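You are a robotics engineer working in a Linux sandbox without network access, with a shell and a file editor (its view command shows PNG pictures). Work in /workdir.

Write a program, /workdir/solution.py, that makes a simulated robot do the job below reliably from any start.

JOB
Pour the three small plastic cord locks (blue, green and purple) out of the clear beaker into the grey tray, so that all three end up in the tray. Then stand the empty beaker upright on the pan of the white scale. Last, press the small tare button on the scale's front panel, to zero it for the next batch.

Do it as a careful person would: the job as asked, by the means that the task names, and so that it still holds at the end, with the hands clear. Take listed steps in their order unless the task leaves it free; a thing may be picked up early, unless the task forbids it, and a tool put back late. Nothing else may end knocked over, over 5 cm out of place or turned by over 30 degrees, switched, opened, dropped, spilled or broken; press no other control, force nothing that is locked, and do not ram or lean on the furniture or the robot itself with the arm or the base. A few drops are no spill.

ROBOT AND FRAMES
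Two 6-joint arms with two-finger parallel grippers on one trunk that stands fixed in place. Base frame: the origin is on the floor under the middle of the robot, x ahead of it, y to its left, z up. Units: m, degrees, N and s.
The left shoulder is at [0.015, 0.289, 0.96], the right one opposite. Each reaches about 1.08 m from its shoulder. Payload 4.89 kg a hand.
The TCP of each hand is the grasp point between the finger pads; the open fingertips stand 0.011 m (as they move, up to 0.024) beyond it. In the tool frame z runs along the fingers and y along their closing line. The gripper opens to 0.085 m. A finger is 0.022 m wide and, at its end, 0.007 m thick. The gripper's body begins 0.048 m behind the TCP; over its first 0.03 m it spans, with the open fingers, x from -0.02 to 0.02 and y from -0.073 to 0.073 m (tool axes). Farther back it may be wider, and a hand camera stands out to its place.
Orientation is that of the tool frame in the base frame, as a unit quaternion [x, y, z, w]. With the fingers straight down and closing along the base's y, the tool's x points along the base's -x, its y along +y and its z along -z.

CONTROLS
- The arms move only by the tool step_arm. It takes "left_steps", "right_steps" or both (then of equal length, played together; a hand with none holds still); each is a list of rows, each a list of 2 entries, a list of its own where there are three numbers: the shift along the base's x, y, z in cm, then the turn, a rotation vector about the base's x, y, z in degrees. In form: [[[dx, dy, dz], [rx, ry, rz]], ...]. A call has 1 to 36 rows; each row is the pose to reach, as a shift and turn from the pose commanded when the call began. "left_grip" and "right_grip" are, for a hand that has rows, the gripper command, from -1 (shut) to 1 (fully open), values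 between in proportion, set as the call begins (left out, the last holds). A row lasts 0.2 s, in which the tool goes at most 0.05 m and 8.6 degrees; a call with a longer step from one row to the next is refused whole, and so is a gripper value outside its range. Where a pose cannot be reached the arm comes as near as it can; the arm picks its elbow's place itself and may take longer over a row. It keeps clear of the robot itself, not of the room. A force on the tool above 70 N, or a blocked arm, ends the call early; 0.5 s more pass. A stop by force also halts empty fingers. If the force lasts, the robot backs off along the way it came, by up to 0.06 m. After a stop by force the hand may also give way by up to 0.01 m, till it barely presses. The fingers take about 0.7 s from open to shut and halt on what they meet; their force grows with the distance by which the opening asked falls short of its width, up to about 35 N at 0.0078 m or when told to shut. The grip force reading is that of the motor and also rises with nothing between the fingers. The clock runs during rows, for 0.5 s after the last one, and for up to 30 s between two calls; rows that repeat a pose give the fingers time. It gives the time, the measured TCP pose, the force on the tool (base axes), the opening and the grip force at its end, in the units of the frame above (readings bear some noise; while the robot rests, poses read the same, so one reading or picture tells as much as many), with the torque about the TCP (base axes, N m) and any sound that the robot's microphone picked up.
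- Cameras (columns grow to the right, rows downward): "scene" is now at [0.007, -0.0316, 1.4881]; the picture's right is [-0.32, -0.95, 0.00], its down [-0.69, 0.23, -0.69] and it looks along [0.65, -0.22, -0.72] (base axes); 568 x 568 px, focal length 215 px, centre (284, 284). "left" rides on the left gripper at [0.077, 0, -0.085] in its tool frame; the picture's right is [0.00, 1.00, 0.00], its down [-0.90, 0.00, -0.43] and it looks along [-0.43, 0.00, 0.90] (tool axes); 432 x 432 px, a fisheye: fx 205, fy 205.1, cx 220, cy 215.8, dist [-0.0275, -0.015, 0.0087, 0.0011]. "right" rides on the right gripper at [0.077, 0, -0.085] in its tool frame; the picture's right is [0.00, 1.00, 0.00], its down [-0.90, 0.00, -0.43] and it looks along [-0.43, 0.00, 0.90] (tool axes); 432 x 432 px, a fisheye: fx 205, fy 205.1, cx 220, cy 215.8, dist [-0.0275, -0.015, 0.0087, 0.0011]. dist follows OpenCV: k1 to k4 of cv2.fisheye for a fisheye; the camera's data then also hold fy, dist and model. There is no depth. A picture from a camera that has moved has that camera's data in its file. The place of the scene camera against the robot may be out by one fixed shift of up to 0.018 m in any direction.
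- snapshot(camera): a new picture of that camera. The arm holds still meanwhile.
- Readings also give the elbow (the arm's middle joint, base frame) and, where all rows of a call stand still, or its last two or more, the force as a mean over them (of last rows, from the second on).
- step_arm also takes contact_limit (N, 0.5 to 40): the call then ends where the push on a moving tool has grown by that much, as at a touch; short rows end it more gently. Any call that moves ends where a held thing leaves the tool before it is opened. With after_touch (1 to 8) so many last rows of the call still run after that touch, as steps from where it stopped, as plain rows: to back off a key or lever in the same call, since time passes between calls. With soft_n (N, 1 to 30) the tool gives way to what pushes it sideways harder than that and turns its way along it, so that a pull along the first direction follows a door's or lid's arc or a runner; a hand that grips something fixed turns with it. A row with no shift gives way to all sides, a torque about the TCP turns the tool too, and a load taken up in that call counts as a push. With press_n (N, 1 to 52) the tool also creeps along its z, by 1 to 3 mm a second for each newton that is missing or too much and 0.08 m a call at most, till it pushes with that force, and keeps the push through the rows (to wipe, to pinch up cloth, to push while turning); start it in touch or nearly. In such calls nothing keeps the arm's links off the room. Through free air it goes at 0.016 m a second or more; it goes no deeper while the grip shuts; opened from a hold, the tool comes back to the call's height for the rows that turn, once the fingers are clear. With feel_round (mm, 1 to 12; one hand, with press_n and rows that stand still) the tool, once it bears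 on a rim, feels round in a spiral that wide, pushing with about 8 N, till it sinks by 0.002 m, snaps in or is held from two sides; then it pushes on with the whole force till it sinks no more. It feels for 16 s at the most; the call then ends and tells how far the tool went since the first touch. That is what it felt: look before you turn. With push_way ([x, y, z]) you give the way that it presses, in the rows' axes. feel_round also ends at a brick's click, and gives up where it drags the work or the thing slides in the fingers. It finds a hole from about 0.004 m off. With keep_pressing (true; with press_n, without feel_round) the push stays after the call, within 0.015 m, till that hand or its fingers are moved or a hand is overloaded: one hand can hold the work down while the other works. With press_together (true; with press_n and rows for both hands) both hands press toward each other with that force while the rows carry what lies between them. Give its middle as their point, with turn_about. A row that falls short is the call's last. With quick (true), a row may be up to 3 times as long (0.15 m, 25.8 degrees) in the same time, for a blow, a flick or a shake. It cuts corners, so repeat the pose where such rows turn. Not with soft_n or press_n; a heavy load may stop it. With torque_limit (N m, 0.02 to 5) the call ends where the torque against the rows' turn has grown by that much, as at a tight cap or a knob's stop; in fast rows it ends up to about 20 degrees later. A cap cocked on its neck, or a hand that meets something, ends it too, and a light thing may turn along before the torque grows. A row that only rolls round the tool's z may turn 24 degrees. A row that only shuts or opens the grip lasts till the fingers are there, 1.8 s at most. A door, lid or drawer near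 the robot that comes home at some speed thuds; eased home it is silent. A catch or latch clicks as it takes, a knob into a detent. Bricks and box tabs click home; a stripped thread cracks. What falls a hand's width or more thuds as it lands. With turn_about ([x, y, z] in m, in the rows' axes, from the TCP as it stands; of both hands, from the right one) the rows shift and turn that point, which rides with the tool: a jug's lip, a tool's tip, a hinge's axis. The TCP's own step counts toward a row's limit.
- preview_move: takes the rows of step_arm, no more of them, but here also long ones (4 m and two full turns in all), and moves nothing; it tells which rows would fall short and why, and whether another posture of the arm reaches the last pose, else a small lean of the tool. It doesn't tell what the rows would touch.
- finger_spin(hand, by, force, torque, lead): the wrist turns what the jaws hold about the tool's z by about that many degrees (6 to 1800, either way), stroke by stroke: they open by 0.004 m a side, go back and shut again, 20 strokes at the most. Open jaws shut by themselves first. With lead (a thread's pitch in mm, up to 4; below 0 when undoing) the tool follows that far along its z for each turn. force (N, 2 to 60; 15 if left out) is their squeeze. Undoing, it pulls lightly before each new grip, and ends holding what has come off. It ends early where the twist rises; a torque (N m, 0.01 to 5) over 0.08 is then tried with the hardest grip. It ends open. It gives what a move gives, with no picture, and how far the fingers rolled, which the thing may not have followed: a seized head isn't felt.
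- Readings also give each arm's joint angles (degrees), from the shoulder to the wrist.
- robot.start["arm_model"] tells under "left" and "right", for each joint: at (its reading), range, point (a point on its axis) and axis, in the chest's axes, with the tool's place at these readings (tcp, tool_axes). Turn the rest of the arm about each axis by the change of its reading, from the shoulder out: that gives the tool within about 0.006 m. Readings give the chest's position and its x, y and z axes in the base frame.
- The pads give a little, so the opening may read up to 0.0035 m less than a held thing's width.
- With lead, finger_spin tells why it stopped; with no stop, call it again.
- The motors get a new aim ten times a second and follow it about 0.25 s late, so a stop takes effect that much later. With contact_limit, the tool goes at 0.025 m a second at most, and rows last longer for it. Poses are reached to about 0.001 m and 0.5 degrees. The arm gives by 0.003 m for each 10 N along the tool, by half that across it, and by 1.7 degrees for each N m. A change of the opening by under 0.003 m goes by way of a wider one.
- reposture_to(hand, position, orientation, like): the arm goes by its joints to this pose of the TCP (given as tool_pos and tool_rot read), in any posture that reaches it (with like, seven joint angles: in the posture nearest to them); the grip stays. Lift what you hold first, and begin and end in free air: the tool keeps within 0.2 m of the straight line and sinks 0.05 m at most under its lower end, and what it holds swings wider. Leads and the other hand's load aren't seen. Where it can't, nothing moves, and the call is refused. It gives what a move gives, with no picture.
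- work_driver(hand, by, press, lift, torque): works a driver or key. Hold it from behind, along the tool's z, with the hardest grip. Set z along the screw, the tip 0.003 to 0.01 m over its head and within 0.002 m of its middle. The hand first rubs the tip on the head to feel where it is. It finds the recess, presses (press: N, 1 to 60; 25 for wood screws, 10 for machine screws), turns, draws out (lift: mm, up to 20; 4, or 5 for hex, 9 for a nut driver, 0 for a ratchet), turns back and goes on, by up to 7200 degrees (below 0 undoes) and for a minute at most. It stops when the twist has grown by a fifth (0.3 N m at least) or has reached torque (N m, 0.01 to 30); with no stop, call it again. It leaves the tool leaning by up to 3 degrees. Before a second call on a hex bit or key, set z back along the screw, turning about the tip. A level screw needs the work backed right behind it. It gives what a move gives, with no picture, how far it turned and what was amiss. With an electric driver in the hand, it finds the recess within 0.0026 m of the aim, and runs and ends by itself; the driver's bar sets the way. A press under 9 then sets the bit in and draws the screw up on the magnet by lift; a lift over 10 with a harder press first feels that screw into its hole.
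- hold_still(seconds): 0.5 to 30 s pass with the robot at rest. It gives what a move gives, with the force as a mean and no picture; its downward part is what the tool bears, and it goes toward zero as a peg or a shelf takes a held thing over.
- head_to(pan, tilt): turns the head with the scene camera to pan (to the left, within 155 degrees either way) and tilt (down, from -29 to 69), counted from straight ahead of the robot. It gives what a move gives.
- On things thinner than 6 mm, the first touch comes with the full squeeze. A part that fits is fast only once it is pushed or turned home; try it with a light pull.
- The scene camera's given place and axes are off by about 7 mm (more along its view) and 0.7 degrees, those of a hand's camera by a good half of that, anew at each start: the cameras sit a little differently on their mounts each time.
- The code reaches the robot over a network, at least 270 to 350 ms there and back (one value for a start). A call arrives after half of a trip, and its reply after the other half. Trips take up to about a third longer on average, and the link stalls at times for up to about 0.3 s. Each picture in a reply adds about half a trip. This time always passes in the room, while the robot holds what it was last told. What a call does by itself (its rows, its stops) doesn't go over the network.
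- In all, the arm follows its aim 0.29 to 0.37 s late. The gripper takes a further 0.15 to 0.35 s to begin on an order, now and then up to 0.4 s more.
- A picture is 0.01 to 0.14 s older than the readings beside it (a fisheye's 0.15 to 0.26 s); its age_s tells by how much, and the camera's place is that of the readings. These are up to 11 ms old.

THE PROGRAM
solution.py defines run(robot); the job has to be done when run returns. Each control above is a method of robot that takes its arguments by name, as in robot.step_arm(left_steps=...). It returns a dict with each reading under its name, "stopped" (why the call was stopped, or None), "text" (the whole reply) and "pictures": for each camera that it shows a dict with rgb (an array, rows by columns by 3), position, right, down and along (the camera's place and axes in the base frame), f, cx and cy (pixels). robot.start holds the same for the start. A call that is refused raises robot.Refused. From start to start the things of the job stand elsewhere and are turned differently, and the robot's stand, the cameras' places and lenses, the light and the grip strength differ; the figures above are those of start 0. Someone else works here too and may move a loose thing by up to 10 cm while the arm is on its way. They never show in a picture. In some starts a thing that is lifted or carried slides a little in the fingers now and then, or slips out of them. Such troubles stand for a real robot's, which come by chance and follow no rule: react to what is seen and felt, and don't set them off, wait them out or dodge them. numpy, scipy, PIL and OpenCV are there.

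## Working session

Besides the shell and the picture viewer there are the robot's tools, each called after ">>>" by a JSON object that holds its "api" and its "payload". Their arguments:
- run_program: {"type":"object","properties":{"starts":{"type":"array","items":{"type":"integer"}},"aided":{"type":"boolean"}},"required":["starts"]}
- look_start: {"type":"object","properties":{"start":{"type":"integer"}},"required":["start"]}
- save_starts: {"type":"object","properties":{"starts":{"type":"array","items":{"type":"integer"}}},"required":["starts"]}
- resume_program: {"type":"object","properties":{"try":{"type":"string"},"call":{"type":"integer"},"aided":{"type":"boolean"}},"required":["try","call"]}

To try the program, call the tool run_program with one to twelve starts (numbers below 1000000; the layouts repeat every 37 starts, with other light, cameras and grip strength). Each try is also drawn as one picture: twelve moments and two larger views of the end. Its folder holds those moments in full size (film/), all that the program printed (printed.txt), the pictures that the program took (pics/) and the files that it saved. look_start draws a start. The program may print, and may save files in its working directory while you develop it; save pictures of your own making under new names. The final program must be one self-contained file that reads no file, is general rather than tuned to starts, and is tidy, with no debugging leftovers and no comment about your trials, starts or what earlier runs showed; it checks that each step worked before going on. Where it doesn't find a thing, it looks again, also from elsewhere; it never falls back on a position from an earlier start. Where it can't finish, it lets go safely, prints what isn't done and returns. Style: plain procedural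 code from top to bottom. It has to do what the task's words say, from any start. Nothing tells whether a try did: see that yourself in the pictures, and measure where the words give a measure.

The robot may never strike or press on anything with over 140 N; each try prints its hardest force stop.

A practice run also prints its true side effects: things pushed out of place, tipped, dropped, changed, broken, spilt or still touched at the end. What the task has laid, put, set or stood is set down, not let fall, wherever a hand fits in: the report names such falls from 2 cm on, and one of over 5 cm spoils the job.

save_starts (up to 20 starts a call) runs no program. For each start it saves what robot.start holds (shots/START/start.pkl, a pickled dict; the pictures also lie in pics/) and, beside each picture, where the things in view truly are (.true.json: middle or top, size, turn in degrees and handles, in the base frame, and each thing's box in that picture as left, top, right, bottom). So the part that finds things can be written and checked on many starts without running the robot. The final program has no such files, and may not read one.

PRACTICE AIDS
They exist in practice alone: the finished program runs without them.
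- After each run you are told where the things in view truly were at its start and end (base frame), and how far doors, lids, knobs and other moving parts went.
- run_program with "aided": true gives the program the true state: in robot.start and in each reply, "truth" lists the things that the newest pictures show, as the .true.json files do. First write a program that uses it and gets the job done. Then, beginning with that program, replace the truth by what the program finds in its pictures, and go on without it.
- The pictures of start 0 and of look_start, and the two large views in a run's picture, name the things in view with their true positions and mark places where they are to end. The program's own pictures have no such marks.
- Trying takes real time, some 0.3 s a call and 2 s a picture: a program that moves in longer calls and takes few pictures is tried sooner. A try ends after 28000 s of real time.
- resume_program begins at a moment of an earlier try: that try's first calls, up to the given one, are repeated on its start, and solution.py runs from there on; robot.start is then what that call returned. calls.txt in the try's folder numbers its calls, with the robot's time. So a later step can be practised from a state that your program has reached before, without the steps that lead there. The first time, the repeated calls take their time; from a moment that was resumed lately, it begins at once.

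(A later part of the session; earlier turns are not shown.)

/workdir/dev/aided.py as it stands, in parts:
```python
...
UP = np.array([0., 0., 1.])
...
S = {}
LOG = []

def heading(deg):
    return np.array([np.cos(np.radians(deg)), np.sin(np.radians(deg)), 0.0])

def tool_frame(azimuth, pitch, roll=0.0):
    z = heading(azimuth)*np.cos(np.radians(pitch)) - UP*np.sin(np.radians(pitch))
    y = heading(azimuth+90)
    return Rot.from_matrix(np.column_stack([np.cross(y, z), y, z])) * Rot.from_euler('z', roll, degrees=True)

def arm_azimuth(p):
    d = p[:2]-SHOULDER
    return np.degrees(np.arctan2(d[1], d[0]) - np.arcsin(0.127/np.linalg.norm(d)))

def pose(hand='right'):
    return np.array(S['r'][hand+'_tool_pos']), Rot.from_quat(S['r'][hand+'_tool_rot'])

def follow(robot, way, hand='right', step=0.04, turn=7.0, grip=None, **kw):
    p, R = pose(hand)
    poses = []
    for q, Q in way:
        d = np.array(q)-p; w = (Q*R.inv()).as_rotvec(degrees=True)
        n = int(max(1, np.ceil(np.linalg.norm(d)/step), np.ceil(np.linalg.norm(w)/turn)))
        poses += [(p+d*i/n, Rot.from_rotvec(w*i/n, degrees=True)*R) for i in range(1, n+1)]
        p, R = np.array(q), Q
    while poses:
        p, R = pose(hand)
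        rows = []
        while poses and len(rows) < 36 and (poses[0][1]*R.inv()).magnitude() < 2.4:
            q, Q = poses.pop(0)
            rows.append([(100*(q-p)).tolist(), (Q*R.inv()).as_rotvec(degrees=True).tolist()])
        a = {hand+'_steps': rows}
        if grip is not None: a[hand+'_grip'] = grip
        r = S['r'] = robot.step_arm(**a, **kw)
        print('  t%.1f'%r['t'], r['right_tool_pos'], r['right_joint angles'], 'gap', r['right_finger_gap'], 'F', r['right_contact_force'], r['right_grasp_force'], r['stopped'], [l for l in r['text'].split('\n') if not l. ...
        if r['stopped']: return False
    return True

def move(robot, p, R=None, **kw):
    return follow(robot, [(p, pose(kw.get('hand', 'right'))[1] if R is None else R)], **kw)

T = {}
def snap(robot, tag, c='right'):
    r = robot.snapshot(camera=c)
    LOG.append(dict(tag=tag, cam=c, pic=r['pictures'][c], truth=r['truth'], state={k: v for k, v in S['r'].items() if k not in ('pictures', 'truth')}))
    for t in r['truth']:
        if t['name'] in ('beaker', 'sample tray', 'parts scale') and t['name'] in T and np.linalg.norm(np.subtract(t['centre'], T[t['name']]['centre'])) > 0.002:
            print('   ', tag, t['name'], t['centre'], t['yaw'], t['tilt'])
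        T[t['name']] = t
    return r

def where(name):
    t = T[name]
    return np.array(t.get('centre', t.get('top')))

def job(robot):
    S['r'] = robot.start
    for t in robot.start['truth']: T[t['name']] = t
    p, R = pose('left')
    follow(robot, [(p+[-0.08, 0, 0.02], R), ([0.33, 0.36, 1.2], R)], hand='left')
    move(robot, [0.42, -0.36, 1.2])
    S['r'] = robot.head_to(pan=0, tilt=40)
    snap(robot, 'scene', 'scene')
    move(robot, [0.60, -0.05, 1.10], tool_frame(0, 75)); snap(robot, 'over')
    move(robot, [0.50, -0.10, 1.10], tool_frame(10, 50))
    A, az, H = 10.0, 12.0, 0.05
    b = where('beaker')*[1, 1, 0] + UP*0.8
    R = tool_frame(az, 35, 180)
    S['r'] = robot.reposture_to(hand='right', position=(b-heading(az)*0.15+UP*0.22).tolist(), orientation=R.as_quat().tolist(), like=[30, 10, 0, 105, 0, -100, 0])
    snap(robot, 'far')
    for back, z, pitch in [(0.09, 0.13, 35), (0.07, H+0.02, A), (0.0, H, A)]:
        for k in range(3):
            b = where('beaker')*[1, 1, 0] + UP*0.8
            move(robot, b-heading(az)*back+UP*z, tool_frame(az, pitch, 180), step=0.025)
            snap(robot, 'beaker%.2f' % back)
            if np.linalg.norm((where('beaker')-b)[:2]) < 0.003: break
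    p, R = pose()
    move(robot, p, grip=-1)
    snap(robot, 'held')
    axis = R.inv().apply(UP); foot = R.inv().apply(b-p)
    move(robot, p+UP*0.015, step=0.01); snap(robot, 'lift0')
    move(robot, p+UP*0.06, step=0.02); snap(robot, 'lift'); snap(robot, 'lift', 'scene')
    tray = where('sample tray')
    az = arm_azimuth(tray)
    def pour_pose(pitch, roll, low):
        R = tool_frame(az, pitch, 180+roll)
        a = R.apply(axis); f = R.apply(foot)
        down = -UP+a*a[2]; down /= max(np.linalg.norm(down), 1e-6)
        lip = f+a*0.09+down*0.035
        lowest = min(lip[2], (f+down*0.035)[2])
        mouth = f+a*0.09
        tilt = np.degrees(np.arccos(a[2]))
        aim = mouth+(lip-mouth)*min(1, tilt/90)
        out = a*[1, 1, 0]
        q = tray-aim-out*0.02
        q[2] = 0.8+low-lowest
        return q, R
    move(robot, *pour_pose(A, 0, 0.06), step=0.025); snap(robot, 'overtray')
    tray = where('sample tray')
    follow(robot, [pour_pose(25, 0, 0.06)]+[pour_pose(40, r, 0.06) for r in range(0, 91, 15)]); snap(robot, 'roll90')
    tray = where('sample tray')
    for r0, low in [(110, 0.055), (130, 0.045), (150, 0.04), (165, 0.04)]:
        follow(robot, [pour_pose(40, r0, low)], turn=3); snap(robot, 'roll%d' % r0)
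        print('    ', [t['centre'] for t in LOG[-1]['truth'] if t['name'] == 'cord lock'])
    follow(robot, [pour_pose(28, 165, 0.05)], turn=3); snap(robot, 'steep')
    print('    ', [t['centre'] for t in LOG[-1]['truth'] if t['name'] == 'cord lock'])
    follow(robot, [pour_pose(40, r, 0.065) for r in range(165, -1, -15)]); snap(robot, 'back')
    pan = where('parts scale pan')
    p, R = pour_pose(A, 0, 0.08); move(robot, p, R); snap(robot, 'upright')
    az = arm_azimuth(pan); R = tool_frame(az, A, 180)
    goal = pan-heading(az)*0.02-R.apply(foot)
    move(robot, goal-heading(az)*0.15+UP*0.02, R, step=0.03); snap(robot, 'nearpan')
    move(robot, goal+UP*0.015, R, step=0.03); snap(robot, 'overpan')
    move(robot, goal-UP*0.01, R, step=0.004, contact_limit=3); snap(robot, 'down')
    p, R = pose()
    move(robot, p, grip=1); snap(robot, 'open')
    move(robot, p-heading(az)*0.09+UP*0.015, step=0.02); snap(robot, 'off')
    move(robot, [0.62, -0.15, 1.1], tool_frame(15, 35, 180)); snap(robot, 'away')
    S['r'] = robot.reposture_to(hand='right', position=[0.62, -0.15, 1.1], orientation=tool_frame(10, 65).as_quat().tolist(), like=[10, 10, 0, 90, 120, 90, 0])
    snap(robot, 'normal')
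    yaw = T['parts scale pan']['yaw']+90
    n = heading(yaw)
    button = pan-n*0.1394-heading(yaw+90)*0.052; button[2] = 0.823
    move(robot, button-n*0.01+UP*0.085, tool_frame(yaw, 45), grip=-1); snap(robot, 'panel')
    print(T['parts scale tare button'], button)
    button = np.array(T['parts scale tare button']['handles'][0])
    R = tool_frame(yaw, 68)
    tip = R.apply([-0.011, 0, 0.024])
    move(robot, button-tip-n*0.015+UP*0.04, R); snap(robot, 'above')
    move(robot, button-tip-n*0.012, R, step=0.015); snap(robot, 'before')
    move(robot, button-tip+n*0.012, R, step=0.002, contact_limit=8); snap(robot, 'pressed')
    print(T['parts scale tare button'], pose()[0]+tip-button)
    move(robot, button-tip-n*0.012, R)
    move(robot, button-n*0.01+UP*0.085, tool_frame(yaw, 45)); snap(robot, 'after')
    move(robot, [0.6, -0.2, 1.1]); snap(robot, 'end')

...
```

View /workdir/pics/g.png

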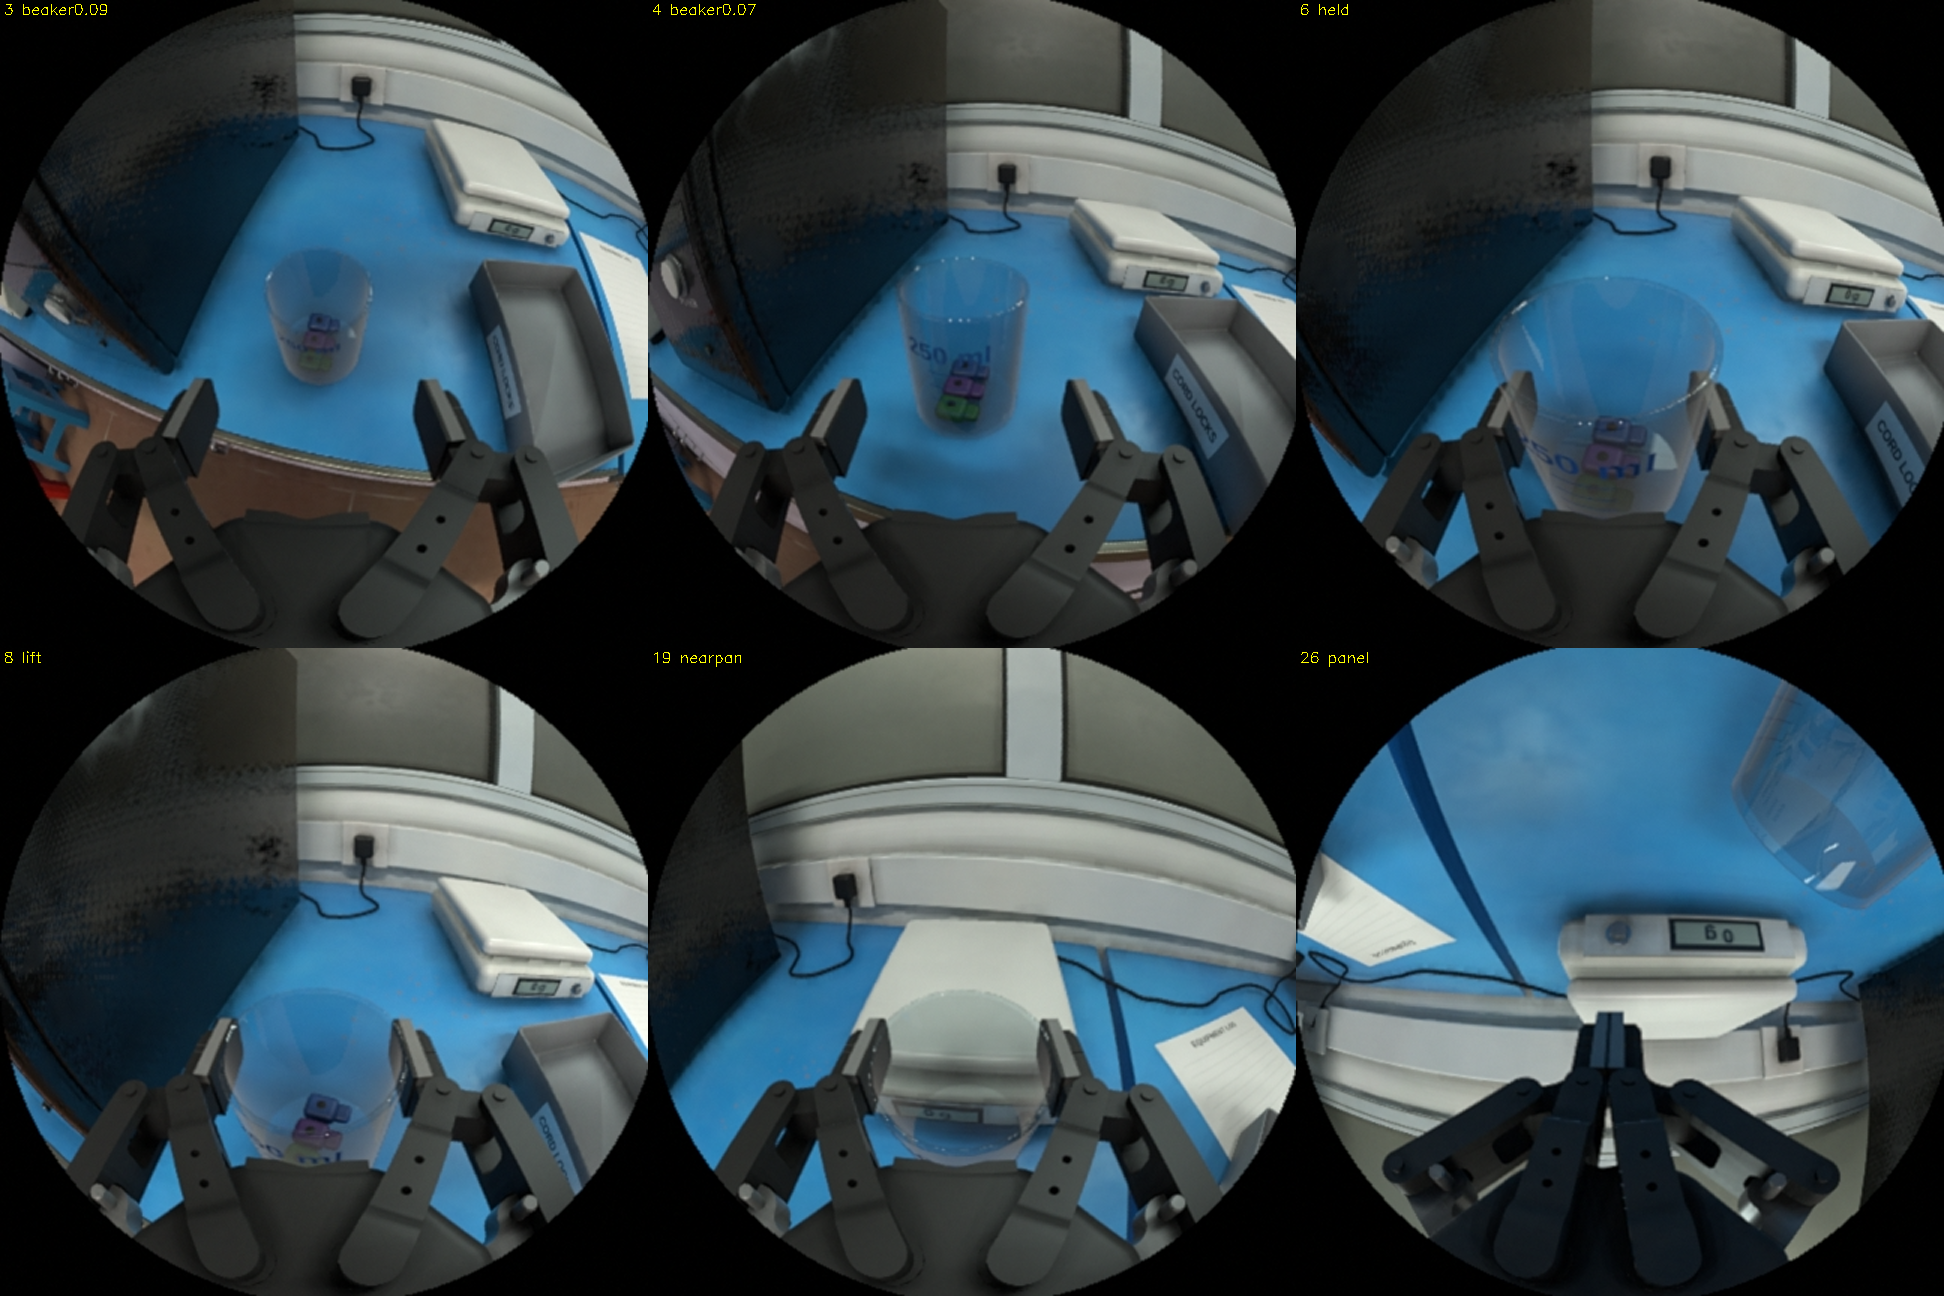

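```bash
cd /workdir; python3 - <<'E'
s=open('dev/aided.py').read()
head=s[:s.index('def job(robot):')]
job='''
def job(robot):
    S['r'] = robot.start
    for t in robot.start['truth']: T[t['name']] = t
    p, R = pose('left')
    follow(robot, [(p+[-0.08, 0, 0.02], R), ([0.33, 0.36, 1.2], R)], hand='left')
    move(robot, [0.42, -0.36, 1.2])
    S['r'] = robot.head_to(pan=0, tilt=40)
    snap(robot, 'scene', 'scene')
    A, az, H = 12.0, 12.0, 0.042
    b = where('beaker')*[1, 1, 0] + UP*0.8
    R = tool_frame(5, 50, 180)
    S['r'] = robot.reposture_to(hand='right', position=(b+[-0.08, -0.12, 0.25]).tolist(), orientation=R.as_quat().tolist(), like=[30, 10, 0, 105, 0, -100, 0])
    print(S['r']['right_joint angles'], S['r']['t'])
    snap(robot, 'far')
    G = {}
    def inhand(tag):
        snap(robot, tag)
        p, R = pose()
        c = R.inv().apply(where('beaker')-p)
        if np.linalg.norm(c-G.get('c', c)) > 0.003: print('SLID', tag, np.round(c-G['c'], 3), T['beaker']['tilt'])
        G['c'] = c
        return S['r']['right_finger_gap'] > 0.05 and np.linalg.norm(c) < 0.07
    def pick():
        if T['beaker']['tilt'] > 10: return False
        for back, z, pitch in [(0.09, 0.13, 35), (0.07, H+0.02, A), (0.0, H, A)]:
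            for k in range(3):
                b = where('beaker')*[1, 1, 0] + UP*(where('beaker')[2]-0.045)
                move(robot, b-heading(az)*back+UP*z, tool_frame(az, pitch, 180), step=0.025, grip=1)
                snap(robot, 'beaker%.2f' % back)
                if np.linalg.norm((where('beaker')-b)[:2]) < 0.003: break
        p, R = pose()
        move(robot, p, grip=-1)
        G.pop('c', 0)
        inhand('held')
        G['axis'] = R.inv().apply(UP)
        move(robot, p*[1, 1, 0]+UP*0.945, step=0.02)
        return True
    def pour_pose(pitch, roll, low):
        R = tool_frame(arm_azimuth(tray), pitch, 180+roll)
        a = R.apply(G['axis']); f = R.apply(G['c'])-a*0.045
        down = -UP+a*a[2]; down /= max(np.linalg.norm(down), 1e-6)
        lip = f+a*0.09+down*0.035
        mouth = f+a*0.09
        tilt = np.degrees(np.arccos(a[2]))
        aim = mouth+(lip-mouth)*min(1, tilt/90)
        q = tray-aim-a*[1, 1, 0]*0.03
        q[2] = max(0.8+low-lip[2], 0.855-(down*0.035-a*0.09)[2])
        return q, R
    poured = False
    for attempt in range(4):
        if not pick(): print('TIPPED'); return
        if not inhand('lift'): print('LOST lift'); move(robot, pose()[0], grip=1); continue
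        if not poured:
            tray = where('sample tray')
            move(robot, *pour_pose(30, 0, 0.06), step=0.025)
            if not inhand('overtray'): print('LOST overtray'); return
            tray = where('sample tray')
            follow(robot, [pour_pose(40, r, 0.06) for r in range(0, 91, 15)])
            if not inhand('roll90'): print('LOST roll90'); return
            tray = where('sample tray')
            follow(robot, [pour_pose(40, r0, low) for r0, low in [(110, 0.055), (125, 0.045), (145, 0.04), (165, 0.04)]]+[pour_pose(28, 165, 0.05)], turn=3)
            if not inhand('steep'): print('LOST steep'); return
            print('    ', [np.round(t['centre']-tray, 3).tolist() for t in LOG[-1]['truth'] if t['name'] == 'cord lock'])
            follow(robot, [pour_pose(40, r, 0.07) for r in range(165, -1, -15)])
            poured = True
            if not inhand('back'): print('LOST back'); return
        break
    pan = where('parts scale pan')
    az = arm_azimuth(pan); R = tool_frame(az, A, 180)
    goal = pan-heading(az)*0.025-R.apply(G['c'])+UP*0.045
    move(robot, (goal-heading(az)*0.18)*[1, 1, 0]+UP*0.97, R, step=0.03)
    if not inhand('nearpan'): print('LOST nearpan'); return
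    pan = where('parts scale pan')
    goal = pan-heading(az)*0.025-R.apply(G['c'])+UP*0.045
    move(robot, goal*[1, 1, 0]+UP*0.96, R, step=0.03)
    if not inhand('overpan'): print('LOST overpan'); return
    move(robot, goal-UP*0.01, R, step=0.004, contact_limit=3); inhand('down')
    p, R = pose()
    move(robot, p, grip=1)
    move(robot, p-heading(az)*0.09+UP*0.015, step=0.02); snap(robot, 'off')
    move(robot, [0.62, -0.15, 1.1], tool_frame(15, 35, 180)); snap(robot, 'away')
    S['r'] = robot.reposture_to(hand='right', position=[0.62, -0.15, 1.1], orientation=tool_frame(10, 65).as_quat().tolist(), like=[10, 10, 0, 90, 120, 90, 0])
    snap(robot, 'normal')
    pan = where('parts scale pan')
    yaw = T['parts scale pan']['yaw']+90
    n = heading(yaw)
    button = pan-n*0.1394-heading(yaw+90)*0.052; button[2] = 0.823
    move(robot, button-n*0.01+UP*0.085, tool_frame(yaw, 45), grip=-1); snap(robot, 'panel')
    button = np.array(T['parts scale tare button']['handles'][0])
    R = tool_frame(yaw, 68)
    tip = R.apply([-0.011, 0, 0.024])
    move(robot, button-tip-n*0.015+UP*0.04, R); snap(robot, 'above')
    move(robot, button-tip-n*0.005, R, step=0.015); snap(robot, 'before')
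    for d in np.arange(-0.002, 0.009, 0.001):
        move(robot, button-tip+n*d, R)
        r = S['r'] = robot.hold_still(seconds=1)
        print('PRESS', round(d, 4), round((pose()[0]+tip-button)@n, 4), r['right_contact_force'], [l for l in r['text'].split('\\n') if 'heard' in l])
        if np.array(r['right_contact_force'])@n < -6: break
    snap(robot, 'pressed')
    print(T['parts scale tare button'], pose()[0]+tip-button)
    move(robot, button-tip-n*0.012, R)
    move(robot, button-n*0.01+UP*0.085, tool_frame(yaw, 45)); snap(robot, 'after')
    move(robot, [0.6, -0.2, 1.1]); snap(robot, 'end')

def run(robot):
    try: job(robot)
    finally: pickle.dump(LOG, open('log.pkl', 'wb'))
'''
head=head.replace("r['stopped'], [l for l in r['text'].split('\\n') if not l.startswith(('left_','right_','chest','head','t:','right joints'))])","[l[:150] for l in r['text'].split('\\n') if not l.startswith(('left','right','chest','head','t:'))], file=OUT)").replace("LOG = []","LOG = []\nOUT = open('moves.txt','w',buffering=1)").replace("print('   ', tag, t['name'], t['centre'], t['yaw'], t['tilt'])","print('   ', tag, t['name'], t['centre'], t['yaw'], t['tilt'], file=OUT)")
open('dev/aided2.py','w').write(head+job)
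E
cp dev/aided2.py solution.py
```

```text
(no output)
```

>>> {"api": "run_program", "payload": {"starts": [0,1,3,6,14,23], "aided": true}}

```text
start 0: the program ran to its end; ended at 115 s after 66 calls; force stops 0; side effects: none; picture: runs/006_start0/film.png
truly, at the start (base frame, m): beaker middle [0.63, 0.099, 0.845], turned -90.0 degrees; sample tray middle [0.644, -0.137, 0.823], turned -166.0 degrees; cord lock middle [0.612, 0.1, 0.809], turned -92.0 degrees; cord lock middle [0.63, 0.1, 0.809], turned -90.0 degrees; cord lock middle [0.648, 0.1, 0.809], turned -88.0 degrees; parts scale pan top [0.959, -0.102, 0.864], turned -82.0 degrees; computer power button middle [0.558, 0.268, 0.923], slid to -0.0 (shut 0.0, open 0.003); computer middle [0.788, 0.31, 1.012], turned -90.0 degrees
truly, at the end (base frame, m): beaker middle [0.934, -0.108, 0.909], turned -95.0 degrees; sample tray middle [0.644, -0.137, 0.823], turned -166.0 degrees; cord lock middle [0.635, -0.197, 0.81], turned 99.0 degrees; cord lock middle [0.654, -0.159, 0.81], turned 37.0 degrees; cord lock middle [0.588, -0.163, 0.81], turned -171.0 degrees; parts scale pan top [0.959, -0.102, 0.864], turned -82.0 degrees; computer power button middle [0.558, 0.268, 0.923], slid to -0.0 (shut 0.0, open 0.003); log sheet middle [0.78, -0.4, 0.8]; pull tester up button middle [0.614, 0.597, 0.954], slid to -0.0 (shut 0.0, open 0.003); pull tester stop button middle [0.594, 0.597, 0.923], slid to -0.0 (shut 0.0, open 0.003)
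truly, parts that move: computer power button slides from 0 (shut) to 3 (open) mm: -0 at the start, -0 to -0 on the way, -0 at the end; pull tester up button slides from 0 (shut) to 3 (open) mm: -0 at the start, -0 to -0 on the way, -0 at the end; pull tester stop button slides from 0 (shut) to 3 (open) mm: -0 at the start, -0 to -0 on the way, -0 at the end; parts scale tare button slides from 0 (shut) to 3 (open) mm: -0 at the start, -0 to -0 on the way, -0 at the end; computer bench fourth door turns from 0 (shut) to 100 (open) degrees: 0 at the start, 0 to 0 on the way, 0 at the end
[33.7, 25.7, 0.0, 71.4, -46.7, -108.0, 22.8] 12.1
     [[-0.009, -0.06, -0.013], [0.01, -0.022, -0.013], [-0.056, -0.026, -0.013]]
PRESS -0.002 -0.0024 [-0.4, 0.9, 0.0] []
PRESS -0.001 -0.0003 [-0.4, 0.2, -0.1] []
PRESS 0.0 -0.0004 [-0.2, -0.2, 0.5] []
PRESS 0.001 0.0008 [-1.2, -0.7, 0.8] []
PRESS 0.002 0.002 [-1.3, 0.0, -0.1] []
PRESS 0.003 0.0025 [-2.2, -1.7, 0.0] []
PRESS 0.004 0.0032 [-5.8, -1.6, 0.4] []
PRESS 0.005 0.0039 [-9.4, -3.1, -1.1] []
{'name': 'parts scale tare button', 'centre': [0.83, -0.173, 0.823], 'handles': [[0.828, -0.173, 0.823]], 'moves': 'slides', 'axis': [0.99, 0.14, 0.0], 'now': -0.0, 'shut_open': [0.0, 0.003]} [0.00390283 0.00047067 0.00026826]

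start 1: the program ran to its end; ended at 114 s after 66 calls; force stops 0; side effects: none; picture: runs/006_start1/film.png
truly, at the start (base frame, m): beaker middle [0.63, 0.149, 0.845], turned -90.0 degrees; sample tray middle [0.662, -0.095, 0.822], turned -124.0 degrees; cord lock middle [0.612, 0.15, 0.809], turned -92.0 degrees; cord lock middle [0.63, 0.15, 0.809], turned -90.0 degrees; cord lock middle [0.648, 0.15, 0.809], turned -88.0 degrees; parts scale pan top [0.959, -0.052, 0.864], turned -82.0 degrees; computer power button middle [0.558, 0.318, 0.923], slid to -0.0 (shut 0.0, open 0.003); computer middle [0.788, 0.36, 1.012], turned -90.0 degrees
truly, at the end (base frame, m): beaker middle [0.935, -0.059, 0.909], turned -93.0 degrees; sample tray middle [0.662, -0.095, 0.822], turned -124.0 degrees; cord lock middle [0.646, -0.195, 0.812], turned 57.0 degrees; cord lock middle [0.648, -0.161, 0.809], turned -98.0 degrees; cord lock middle [0.626, -0.128, 0.809], turned -141.0 degrees; parts scale pan top [0.959, -0.052, 0.864], turned -82.0 degrees; computer power button middle [0.558, 0.318, 0.923], slid to -0.0 (shut 0.0, open 0.003); log sheet middle [0.78, -0.35, 0.8]
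truly, parts that move: computer power button slides from 0 (shut) to 3 (open) mm: -0 at the start, -0 to -0 on the way, -0 at the end; parts scale tare button slides from 0 (shut) to 3 (open) mm: -0 at the start, -0 to -0 on the way, -0 at the end; computer bench fourth door turns from 0 (shut) to 100 (open) degrees: 0 at the start, 0 to 0 on the way, 0 at the end
[38.3, 31.7, 0.0, 62.5, -50.7, -110.5, 26.9] 11.4
     [[-0.016, -0.1, -0.01], [-0.014, -0.066, -0.013], [-0.036, -0.033, -0.013]]
PRESS -0.002 -0.0024 [0.2, 0.4, 0.0] []
PRESS -0.001 -0.0017 [0.0, -0.1, 0.1] []
PRESS 0.0 0.0003 [-1.9, 0.2, -0.2] []
PRESS 0.001 0.001 [-1.4, -0.4, 0.0] []
PRESS 0.002 0.0024 [-3.0, 0.2, 0.5] []
PRESS 0.003 0.003 [-2.7, -0.1, 1.0] []
PRESS 0.004 0.0033 [-2.6, -0.6, 0.2] []
PRESS 0.005 0.0035 [-8.0, -1.7, -0.2] []
{'name': 'parts scale tare button', 'centre': [0.83, -0.123, 0.823], 'handles': [[0.828, -0.123, 0.823]], 'moves': 'slides', 'axis': [0.99, 0.14, 0.0], 'now': -0.0, 'shut_open': [0.0, 0.003]} [ 3.50282896e-03 -2.93265559e-05 -3.31739982e-04]

start 3: the program ran to its end; ended at 105 s after 66 calls; force stops 0; side effects: none; picture: runs/006_start3/film.png
truly, at the start (base frame, m): beaker middle [0.68, 0.099, 0.845], turned -90.0 degrees; sample tray middle [0.707, -0.161, 0.822], turned -81.0 degrees; cord lock middle [0.662, 0.1, 0.809], turned -92.0 degrees; cord lock middle [0.68, 0.1, 0.809], turned -90.0 degrees; parts scale pan top [1.009, -0.102, 0.864], turned -82.0 degrees; computer power button middle [0.608, 0.268, 0.923], slid to -0.0 (shut 0.0, open 0.003)
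truly, at the end (base frame, m): beaker middle [0.992, -0.107, 0.909], turned -101.0 degrees; sample tray middle [0.707, -0.161, 0.822], turned -81.0 degrees; cord lock middle [0.672, -0.188, 0.818], turned 64.0 degrees; cord lock middle [0.667, -0.255, 0.809], turned 100.0 degrees; cord lock middle [0.691, -0.196, 0.812], turned -93.0 degrees; parts scale pan top [1.009, -0.102, 0.864], turned -82.0 degrees; computer power button middle [0.608, 0.268, 0.923], slid to -0.0 (shut 0.0, open 0.003); log sheet middle [0.83, -0.4, 0.8]
truly, parts that move: computer power button slides from 0 (shut) to 3 (open) mm: -0 at the start, -0 to -0 on the way, -0 at the end; parts scale tare button slides from 0 (shut) to 3 (open) mm: -0 at the start, -0 to -0 on the way, -0 at the end; computer bench fourth door turns from 0 (shut) to 100 (open) degrees: 0 at the start, 0 to 0 on the way, 0 at the end
[30.9, 30.8, 0.0, 63.5, -48.7, -106.3, 20.4] 11.1
SLID lift [-0.041 -0.001  0.011] 1
SLID overtray [-0.004  0.001 -0.   ] 15
SLID roll90 [0.    0.001 0.005] 75
     [[-0.035, -0.027, -0.004]]
PRESS -0.002 -0.0019 [-0.4, -0.2, 0.7] []
PRESS -0.001 -0.0013 [-0.2, -0.3, -0.8] []
PRESS 0.0 0.0004 [0.2, 0.6, -0.1] []
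PRESS 0.001 0.0007 [-1.2, 0.0, -0.8] []
PRESS 0.002 0.002 [-1.4, 0.1, -0.7] []
PRESS 0.003 0.0029 [-3.2, 0.0, -0.2] []
PRESS 0.004 0.0031 [-3.9, -0.6, 1.6] []
PRESS 0.005 0.0037 [-10.9, -2.8, 1.8] []
{'name': 'parts scale tare button', 'centre': [0.88, -0.173, 0.823], 'handles': [[0.878, -0.173, 0.823]], 'moves': 'slides', 'axis': [0.99, 0.14, 0.0], 'now': -0.0, 'shut_open': [0.0, 0.003]} [0.00370283 0.00027067 0.00066826]

start 6: the program ran to its end; ended at 112 s after 66 calls; force stops 0; side effects: none; picture: runs/006_start6/film.png
truly, at the start (base frame, m): beaker middle [0.58, 0.199, 0.845], turned -90.0 degrees; sample tray middle [0.616, -0.046, 0.822], turned 171.0 degrees; cord lock middle [0.562, 0.2, 0.809], turned -92.0 degrees; cord lock middle [0.58, 0.2, 0.809], turned -90.0 degrees; cord lock middle [0.598, 0.2, 0.809], turned -88.0 degrees; parts scale pan top [0.909, -0.002, 0.864], turned -82.0 degrees; computer power button middle [0.508, 0.368, 0.923], slid to -0.0 (shut 0.0, open 0.003); computer middle [0.738, 0.41, 1.012], turned -90.0 degrees
truly, at the end (base frame, m): beaker middle [0.884, -0.011, 0.909], turned -84.0 degrees; sample tray middle [0.616, -0.046, 0.822], turned 171.0 degrees; cord lock middle [0.533, -0.075, 0.809], turned 132.0 degrees; cord lock middle [0.58, -0.094, 0.812], turned -155.0 degrees; cord lock middle [0.577, -0.054, 0.809], turned 172.0 degrees; parts scale pan top [0.909, -0.002, 0.864], turned -82.0 degrees; computer power button middle [0.508, 0.368, 0.923], slid to -0.0 (shut 0.0, open 0.003); log sheet middle [0.73, -0.3, 0.8]; computer middle [0.738, 0.41, 1.012], turned -90.0 degrees
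truly, parts that move: computer power button slides from 0 (shut) to 3 (open) mm: -0 at the start, -0 to -0 on the way, -0 at the end; zip tester carriage slides from 0 (shut) to 160 (open) mm: 0 at the start, 0 to 0 on the way, 0 at the end; parts scale tare button slides from 0 (shut) to 3 (open) mm: -0 at the start, -0 to -0 on the way, -0 at the end; computer bench fourth door turns from 0 (shut) to 100 (open) degrees: 0 at the start, 0 to 0 on the way, 0 at the end
[45.7, 34.3, 0.0, 58.8, -54.6, -114.6, 33.4] 11.6
     [[-0.036, -0.048, -0.01], [-0.039, -0.008, -0.013]]
PRESS -0.002 -0.0022 [0.1, 0.8, 0.5] []
PRESS -0.001 -0.0013 [1.4, -0.4, -0.2] []
PRESS 0.0 0.0004 [-1.2, -0.1, 0.4] []
PRESS 0.001 0.0006 [-0.7, 0.2, -0.4] []
PRESS 0.002 0.0014 [-2.4, -0.4, 0.7] []
PRESS 0.003 0.003 [-3.0, 0.4, 0.6] []
PRESS 0.004 0.0032 [-5.3, -2.1, 1.4] []
PRESS 0.005 0.0034 [-11.5, -6.5, 2.6] []
{'name': 'parts scale tare button', 'centre': [0.78, -0.073, 0.823], 'handles': [[0.778, -0.073, 0.823]], 'moves': 'slides', 'axis': [0.99, 0.14, 0.0], 'now': -0.0, 'shut_open': [0.0, 0.003]} [ 0.00350283 -0.00032933  0.00036826]

start 14: the program ran to its end; ended at 111 s after 66 calls; force stops 0; side effects: none; picture: runs/006_start14/film.png
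truly, at the start (base frame, m): beaker middle [0.68, 0.199, 0.845], turned -90.0 degrees; sample tray middle [0.721, -0.051, 0.822], turned -96.0 degrees; cord lock middle [0.662, 0.2, 0.809], turned -92.0 degrees; cord lock middle [0.68, 0.2, 0.809], turned -90.0 degrees; cord lock middle [0.698, 0.2, 0.809], turned -88.0 degrees; parts scale pan top [1.009, -0.002, 0.864], turned -82.0 degrees; computer power button middle [0.608, 0.368, 0.923], slid to -0.0 (shut 0.0, open 0.003); computer middle [0.838, 0.41, 1.012], turned -90.0 degrees
truly, at the end (base frame, m): beaker middle [0.986, -0.01, 0.909], turned -86.0 degrees; sample tray middle [0.721, -0.051, 0.822], turned -96.0 degrees; cord lock middle [0.687, -0.095, 0.809], turned -16.0 degrees; cord lock middle [0.683, -0.074, 0.814], turned 171.0 degrees; cord lock middle [0.72, -0.062, 0.812], turned -130.0 degrees; parts scale pan top [1.009, -0.002, 0.864], turned -82.0 degrees; log sheet middle [0.83, -0.3, 0.8]; computer power button middle [0.608, 0.368, 0.923], slid to -0.0 (shut 0.0, open 0.003)
truly, parts that move: computer power button slides from 0 (shut) to 3 (open) mm: -0 at the start, -0 to -0 on the way, -0 at the end; parts scale tare button slides from 0 (shut) to 3 (open) mm: -0 at the start, -0 to -0 on the way, -0 at the end; computer bench fourth door turns from 0 (shut) to 100 (open) degrees: 0 at the start, 0 to 0 on the way, 0 at the end
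[39.1, 44.2, 0.0, 41.8, -59.3, -111.2, 27.5] 11.0
     [[-0.034, -0.044, -0.013], [-0.038, -0.023, -0.008], [-0.001, -0.011, -0.01]]
PRESS -0.002 -0.0013 [-0.5, -1.4, 0.3] []
PRESS -0.001 -0.0014 [-0.2, -0.6, 0.1] []
PRESS 0.0 -0.0 [-0.5, -0.5, 0.5] []
PRESS 0.001 0.0007 [-1.6, -0.2, -0.2] []
PRESS 0.002 0.0024 [-2.1, 1.3, -0.4] []
PRESS 0.003 0.0029 [-2.2, 0.0, 0.1] []
PRESS 0.004 0.0031 [-3.1, 0.5, 0.7] []
PRESS 0.005 0.004 [-9.2, -1.5, 0.0] []
{'name': 'parts scale tare button', 'centre': [0.88, -0.073, 0.823], 'handles': [[0.878, -0.073, 0.823]], 'moves': 'slides', 'axis': [0.99, 0.14, 0.0], 'now': -0.0, 'shut_open': [0.0, 0.003]} [0.00400283 0.00027067 0.00056826]

start 23: the program ran to its end; ended at 109 s after 64 calls; force stops 0; side effects: none; picture: runs/006_start23/film.png
truly, at the start (base frame, m): beaker middle [0.68, 0.199, 0.845], turned -90.0 degrees; sample tray middle [0.727, -0.023, 0.822], turned 89.0 degrees; cord lock middle [0.662, 0.2, 0.809], turned -92.0 degrees; parts scale pan top [1.009, -0.002, 0.864], turned -82.0 degrees; computer power button middle [0.608, 0.368, 0.923], slid to -0.0 (shut 0.0, open 0.003); computer middle [0.838, 0.41, 1.012], turned -90.0 degrees
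truly, at the end (base frame, m): beaker middle [0.985, -0.008, 0.909], turned -86.0 degrees; sample tray middle [0.727, -0.023, 0.822], turned 89.0 degrees; cord lock middle [0.719, -0.119, 0.818], turned 138.0 degrees; cord lock middle [0.764, -0.056, 0.812], turned -58.0 degrees; cord lock middle [0.71, -0.065, 0.809], turned -117.0 degrees; parts scale pan top [1.009, -0.002, 0.864], turned -82.0 degrees; log sheet middle [0.83, -0.3, 0.8]; computer power button middle [0.608, 0.368, 0.923], slid to -0.0 (shut 0.0, open 0.003)
truly, parts that move: computer power button slides from 0 (shut) to 3 (open) mm: -0 at the start, -0 to -0 on the way, -0 at the end; parts scale tare button slides from 0 (shut) to 3 (open) mm: -0 at the start, -0 to -0 on the way, -0 at the end; computer bench fourth door turns from 0 (shut) to 100 (open) degrees: 0 at the start, 0 to 0 on the way, 0 at the end
[39.1, 44.2, 0.0, 41.7, -59.3, -111.2, 27.4] 11.6
     [[-0.008, -0.096, -0.004], [0.037, -0.033, -0.01], [-0.017, -0.042, -0.013]]
PRESS -0.002 -0.0023 [-0.2, -0.4, -0.8] []
PRESS -0.001 -0.0012 [0.4, 0.1, -0.3] []
PRESS 0.0 0.0 [-0.5, 0.2, -0.4] []
PRESS 0.001 0.0018 [-1.4, -0.9, -1.2] []
PRESS 0.002 0.0015 [-1.8, 0.7, 0.6] []
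PRESS 0.003 0.0033 [-3.3, 0.8, 1.7] []
PRESS 0.004 0.0035 [-7.6, -0.1, -0.1] []
{'name': 'parts scale tare button', 'centre': [0.88, -0.073, 0.823], 'handles': [[0.878, -0.073, 0.823]], 'moves': 'slides', 'axis': [0.99, 0.14, 0.0], 'now': -0.0, 'shut_open': [0.0, 0.003]} [ 3.50282896e-03  4.70673444e-04 -3.17399820e-05]
```

```bash
cd /workdir; cut -c1-250 runs/006_start0/moves.txt; grep -c click runs/006_*/moves.txt; python3 - <<'E'
import pickle
L=pickle.load(open('runs/006_start0/log.pkl','rb'))
for i,l in enumerate(L):
    print(i,l['tag'],[t for t in l['truth'] if 'tare' in t['name']])
E
```

```text
  t3.2 [0.4877, -0.2762, 1.2284] [1.3, -6.9, 0.0, 83.8, 76.9, 90.0, 1.3] gap 0.0853 F [-0.4, 0.4, 1.2] 0.0 []
  t4.9 [0.4217, -0.3588, 1.1997] [-11.9, -19.6, 0.0, 97.6, 78.1, 89.8, -11.9] gap 0.0853 F [-0.8, -0.7, -0.2] 0.2 []
  t15.1 [0.5421, 0.0801, 0.9321] [43.5, 33.3, 0.0, 81.9, -14.2, -115.1, 19.5] gap 0.0853 F [0.1, 0.2, 0.2] 0.1 []
  t17.4 [0.5608, 0.0848, 0.8612] [44.8, 38.7, 0.0, 97.8, 32.7, -122.1, 7.3] gap 0.0853 F [-0.6, -0.8, 0.8] 0.0 []
  t19.6 [0.6301, 0.0988, 0.8415] [40.8, 45.3, 0.0, 88.1, 29.7, -118.1, 6.6] gap 0.0853 F [-0.3, 0.8, 0.2] 0.0 []
  t22.7 [0.6299, 0.0988, 0.8416] [40.8, 45.3, 0.0, 88.2, 29.8, -118.1, 6.6] gap 0.0678 F [-0.4, 0.7, -0.1] 35.0 []
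  t25.5 [0.6297, 0.0997, 0.9453] [40.9, 36.8, 0.0, 85.1, 18.2, -118.2, 6.6] gap 0.0678 F [0.5, -0.3, -2.0] 34.6 []
    lift beaker [0.63, 0.1, 0.949] -91.0 0
  t29.1 [0.6162, -0.1453, 0.9503] [13.4, 15.7, 0.0, 106.7, 2.3, -88.9, -0.8] gap 0.0678 F [-0.1, 0.1, 0.0] 34.7 []
    overtray beaker [0.618, -0.145, 0.954] -87.0 18
  t34.6 [0.6353, -0.0545, 0.9016] [23.7, 30.3, 0.0, 89.3, -10.7, -97.2, 95.9] gap 0.067 F [0.2, -0.2, -0.5] 32.7 []
    roll90 beaker [0.636, -0.058, 0.902] -169.0 82
  t42.4 [0.6654, -0.1204, 0.9108] [15.0, 25.0, 0.0, 101.2, 8.1, -90.2, 165.5] gap 0.067 F [0.9, -0.3, -0.6] 32.6 []
    steep beaker [0.664, -0.122, 0.908] 123.0 137
  t49.8 [0.595, -0.1011, 0.9462] [20.1, 19.9, 0.0, 97.6, -12.7, -94.4, 33.5] gap 0.0663 F [-0.9, -0.1, 0.3] 30.6 []
  t52.1 [0.5984, -0.1492, 0.9515] [13.4, 16.4, 0.0, 101.5, -12.3, -88.9, -0.8] gap 0.0663 F [-0.3, 0.8, -0.8] 30.3 []
    back beaker [0.6, -0.149, 0.954] -91.0 27
  t54.9 [0.7585, -0.1448, 0.9715] [10.8, 27.4, 0.0, 96.3, 21.6, -88.8, -0.3] gap 0.0663 F [-0.9, 0.2, 0.4] 30.5 []
    nearpan beaker [0.759, -0.145, 0.974] -95.0 1
  t57.6 [0.934, -0.1049, 0.9609] [11.5, 50.8, 0.0, 57.1, 6.3, -90.0, -0.1] gap 0.0663 F [-0.1, 0.2, -0.6] 30.4 []
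    overpan beaker [0.934, -0.105, 0.964] -96.0 1
  t62.4 [0.9339, -0.1077, 0.9063] [11.1, 53.8, 0.0, 59.7, 11.3, -89.1, -0.2] gap 0.0663 F [0.6, -0.3, 1.7] 30.3 ["stopped in row 16 (right hand): the force on the tool changed by as much as was asked; the commanded pose now lies on the row's line, as
    down beaker [0.934, -0.108, 0.909] -95.0 1
  t64.5 [0.9339, -0.1076, 0.9063] [11.1, 53.8, 0.0, 59.7, 11.3, -89.1, -0.2] gap 0.0853 F [-0.2, -0.2, -1.0] 0.0 []
  t66.6 [0.8461, -0.1257, 0.9211] [11.1, 41.3, 0.0, 80.9, 20.1, -89.0, -0.2] gap 0.0853 F [0.3, -0.4, -0.3] 0.0 []
  t69.8 [0.6224, -0.1506, 1.1008] [12.5, 10.6, 0.0, 87.7, -26.5, -88.2, -1.5] gap 0.0853 F [0.2, 0.4, 0.0] 0.2 []
  t78.0 [0.8178, -0.1749, 0.9069] [8.3, 39.3, 0.0, 96.2, 180.2, 90.2, 0.3] gap 0.0 F [0.6, 0.6, 0.2] 28.4 []
  t80.4 [0.7938, -0.1773, 0.883] [8.4, 37.5, 0.0, 88.1, 147.6, 90.2, 0.3] gap 0.0 F [0.6, -0.1, 0.1] 28.3 []
  t82.6 [0.8045, -0.1763, 0.8411] [8.3, 42.0, 0.0, 87.2, 151.3, 90.2, 0.3] gap 0.0 F [0.4, 0.5, 0.0] 28.2 []
  t84.3 [0.8067, -0.1764, 0.8412] [8.3, 42.2, 0.0, 86.8, 151.1, 90.2, 0.3] gap 0.0 F [-0.5, -0.8, 0.3] 28.9 []
  t87.4 [0.8086, -0.1754, 0.8402] [8.4, 42.6, 0.0, 86.3, 151.0, 90.2, 0.3] gap 0.0 F [-0.4, -0.8, 0.1] 28.1 []
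  t90.5 [0.8086, -0.1752, 0.8412] [8.4, 42.5, 0.0, 86.3, 150.9, 90.2, 0.3] gap 0.0 F [1.1, 0.0, 0.1] 28.6 []
  t93.6 [0.8099, -0.1761, 0.8405] [8.2, 42.7, 0.0, 85.9, 150.3, 89.9, -0.1] gap 0.0 F [-1.1, -0.7, 1.6] 24.5 []
  t96.7 [0.8111, -0.176, 0.8409] [8.3, 42.7, 0.0, 85.8, 150.4, 90.2, 0.3] gap 0.0 F [-2.1, 0.6, -0.8] 25.0 ['heard: click']
  t99.8 [0.8114, -0.1753, 0.8412] [8.4, 42.8, 0.0, 85.7, 150.5, 90.3, 0.3] gap 0.0 F [-2.5, -2.4, -0.1] 25.0 []
  t102.9 [0.8121, -0.1751, 0.8411] [8.3, 42.9, 0.0, 85.4, 150.2, 90.2, 0.3] gap 0.0 F [-4.7, -1.2, 0.0] 24.3 []
  t106.0 [0.8129, -0.1752, 0.8414] [8.4, 43.0, 0.0, 85.0, 149.6, 90.3, 0.4] gap 0.0 F [-9.7, -3.5, -0.8] 25.2 []
  t109.6 [0.7995, -0.1759, 0.8416] [8.3, 41.5, 0.0, 88.3, 152.0, 89.9, 0.5] gap 0.0 F [-1.0, -0.9, -0.2] 28.8 []
  t111.5 [0.817, -0.1759, 0.9079] [8.1, 39.2, 0.0, 96.6, 180.7, 89.7, 0.0] gap 0.0 F [-1.0, 0.6, 0.8] 28.3 []
  t114.7 [0.6013, -0.1988, 1.0996] [9.2, -2.4, 0.0, 120.6, 163.3, 90.5, 0.7] gap 0.0 F [0.1, -1.4, -0.1] 28.3 []
runs/006_start0/moves.txt:1
runs/006_start1/moves.txt:1
runs/006_start14/moves.txt:1
runs/006_start23/moves.txt:1
runs/006_start3/moves.txt:1
runs/006_start6/moves.txt:1
0 scene []
1 far []
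2 beaker0.09 [{'name': 'parts scale tare button', 'centre': [0.83, -0.173, 0.823], 'handles': [[0.828, -0.173, 0.823]], 'moves': 'slides', 'axis': [0.99, 0.14, 0.0], 'now': -0.0, 'shut_open': [0.0, 0.003]}]
3 beaker0.07 [{'name': 'parts scale tare button', 'centre': [0.83, -0.173, 0.823], 'handles': [[0.828, -0.173, 0.823]], 'moves': 'slides', 'axis': [0.99, 0.14, 0.0], 'now': -0.0, 'shut_open': [0.0, 0.003]}]
4 beaker0.00 [{'name': 'parts scale tare button', 'centre': [0.83, -0.173, 0.823], 'handles': [[0.828, -0.173, 0.823]], 'moves': 'slides', 'axis': [0.99, 0.14, 0.0], 'now': -0.0, 'shut_open': [0.0, 0.003]}]
5 held [{'name': 'parts scale tare button', 'centre': [0.83, -0.173, 0.823], 'handles': [[0.828, -0.173, 0.823]], 'moves': 'slides', 'axis': [0.99, 0.14, 0.0], 'now': -0.0, 'shut_open': [0.0, 0.003]}]
6 lift [{'name': 'parts scale tare button', 'centre': [0.83, -0.173, 0.823], 'handles': [[0.828, -0.173, 0.823]], 'moves': 'slides', 'axis': [0.99, 0.14, 0.0], 'now': -0.0, 'shut_open': [0.0, 0.003]}]
7 overtray []
8 roll90 [{'name': 'parts scale tare button', 'centre': [0.83, -0.173, 0.823], 'handles': [[0.828, -0.173, 0.823]], 'moves': 'slides', 'axis': [0.99, 0.14, 0.0], 'now': -0.0, 'shut_open': [0.0, 0.003]}]
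9 steep []
10 back []
11 nearpan []
12 overpan []
13 down []
14 off []
15 away []
16 normal []
17 panel [{'name': 'parts scale tare button', 'centre': [0.83, -0.173, 0.823], 'handles': [[0.828, -0.173, 0.823]], 'moves': 'slides', 'axis': [0.99, 0.14, 0.0], 'now': -0.0, 'shut_open': [0.0, 0.003]}]
18 above [{'name': 'parts scale tare button', 'centre': [0.83, -0.173, 0.823], 'handles': [[0.828, -0.173, 0.823]], 'moves': 'slides', 'axis': [0.99, 0.14, 0.0], 'now': -0.0, 'shut_open': [0.0, 0.003]}]
19 before []
20 pressed []
21 after [{'name': 'parts scale tare button', 'centre': [0.831, -0.173, 0.823], 'handles': [[0.828, -0.174, 0.823]], 'moves': 'slides', 'axis': [0.99, 0.14, 0.0], 'now': -0.0, 'shut_open': [0.0, 0.003]}]
22 end []
```

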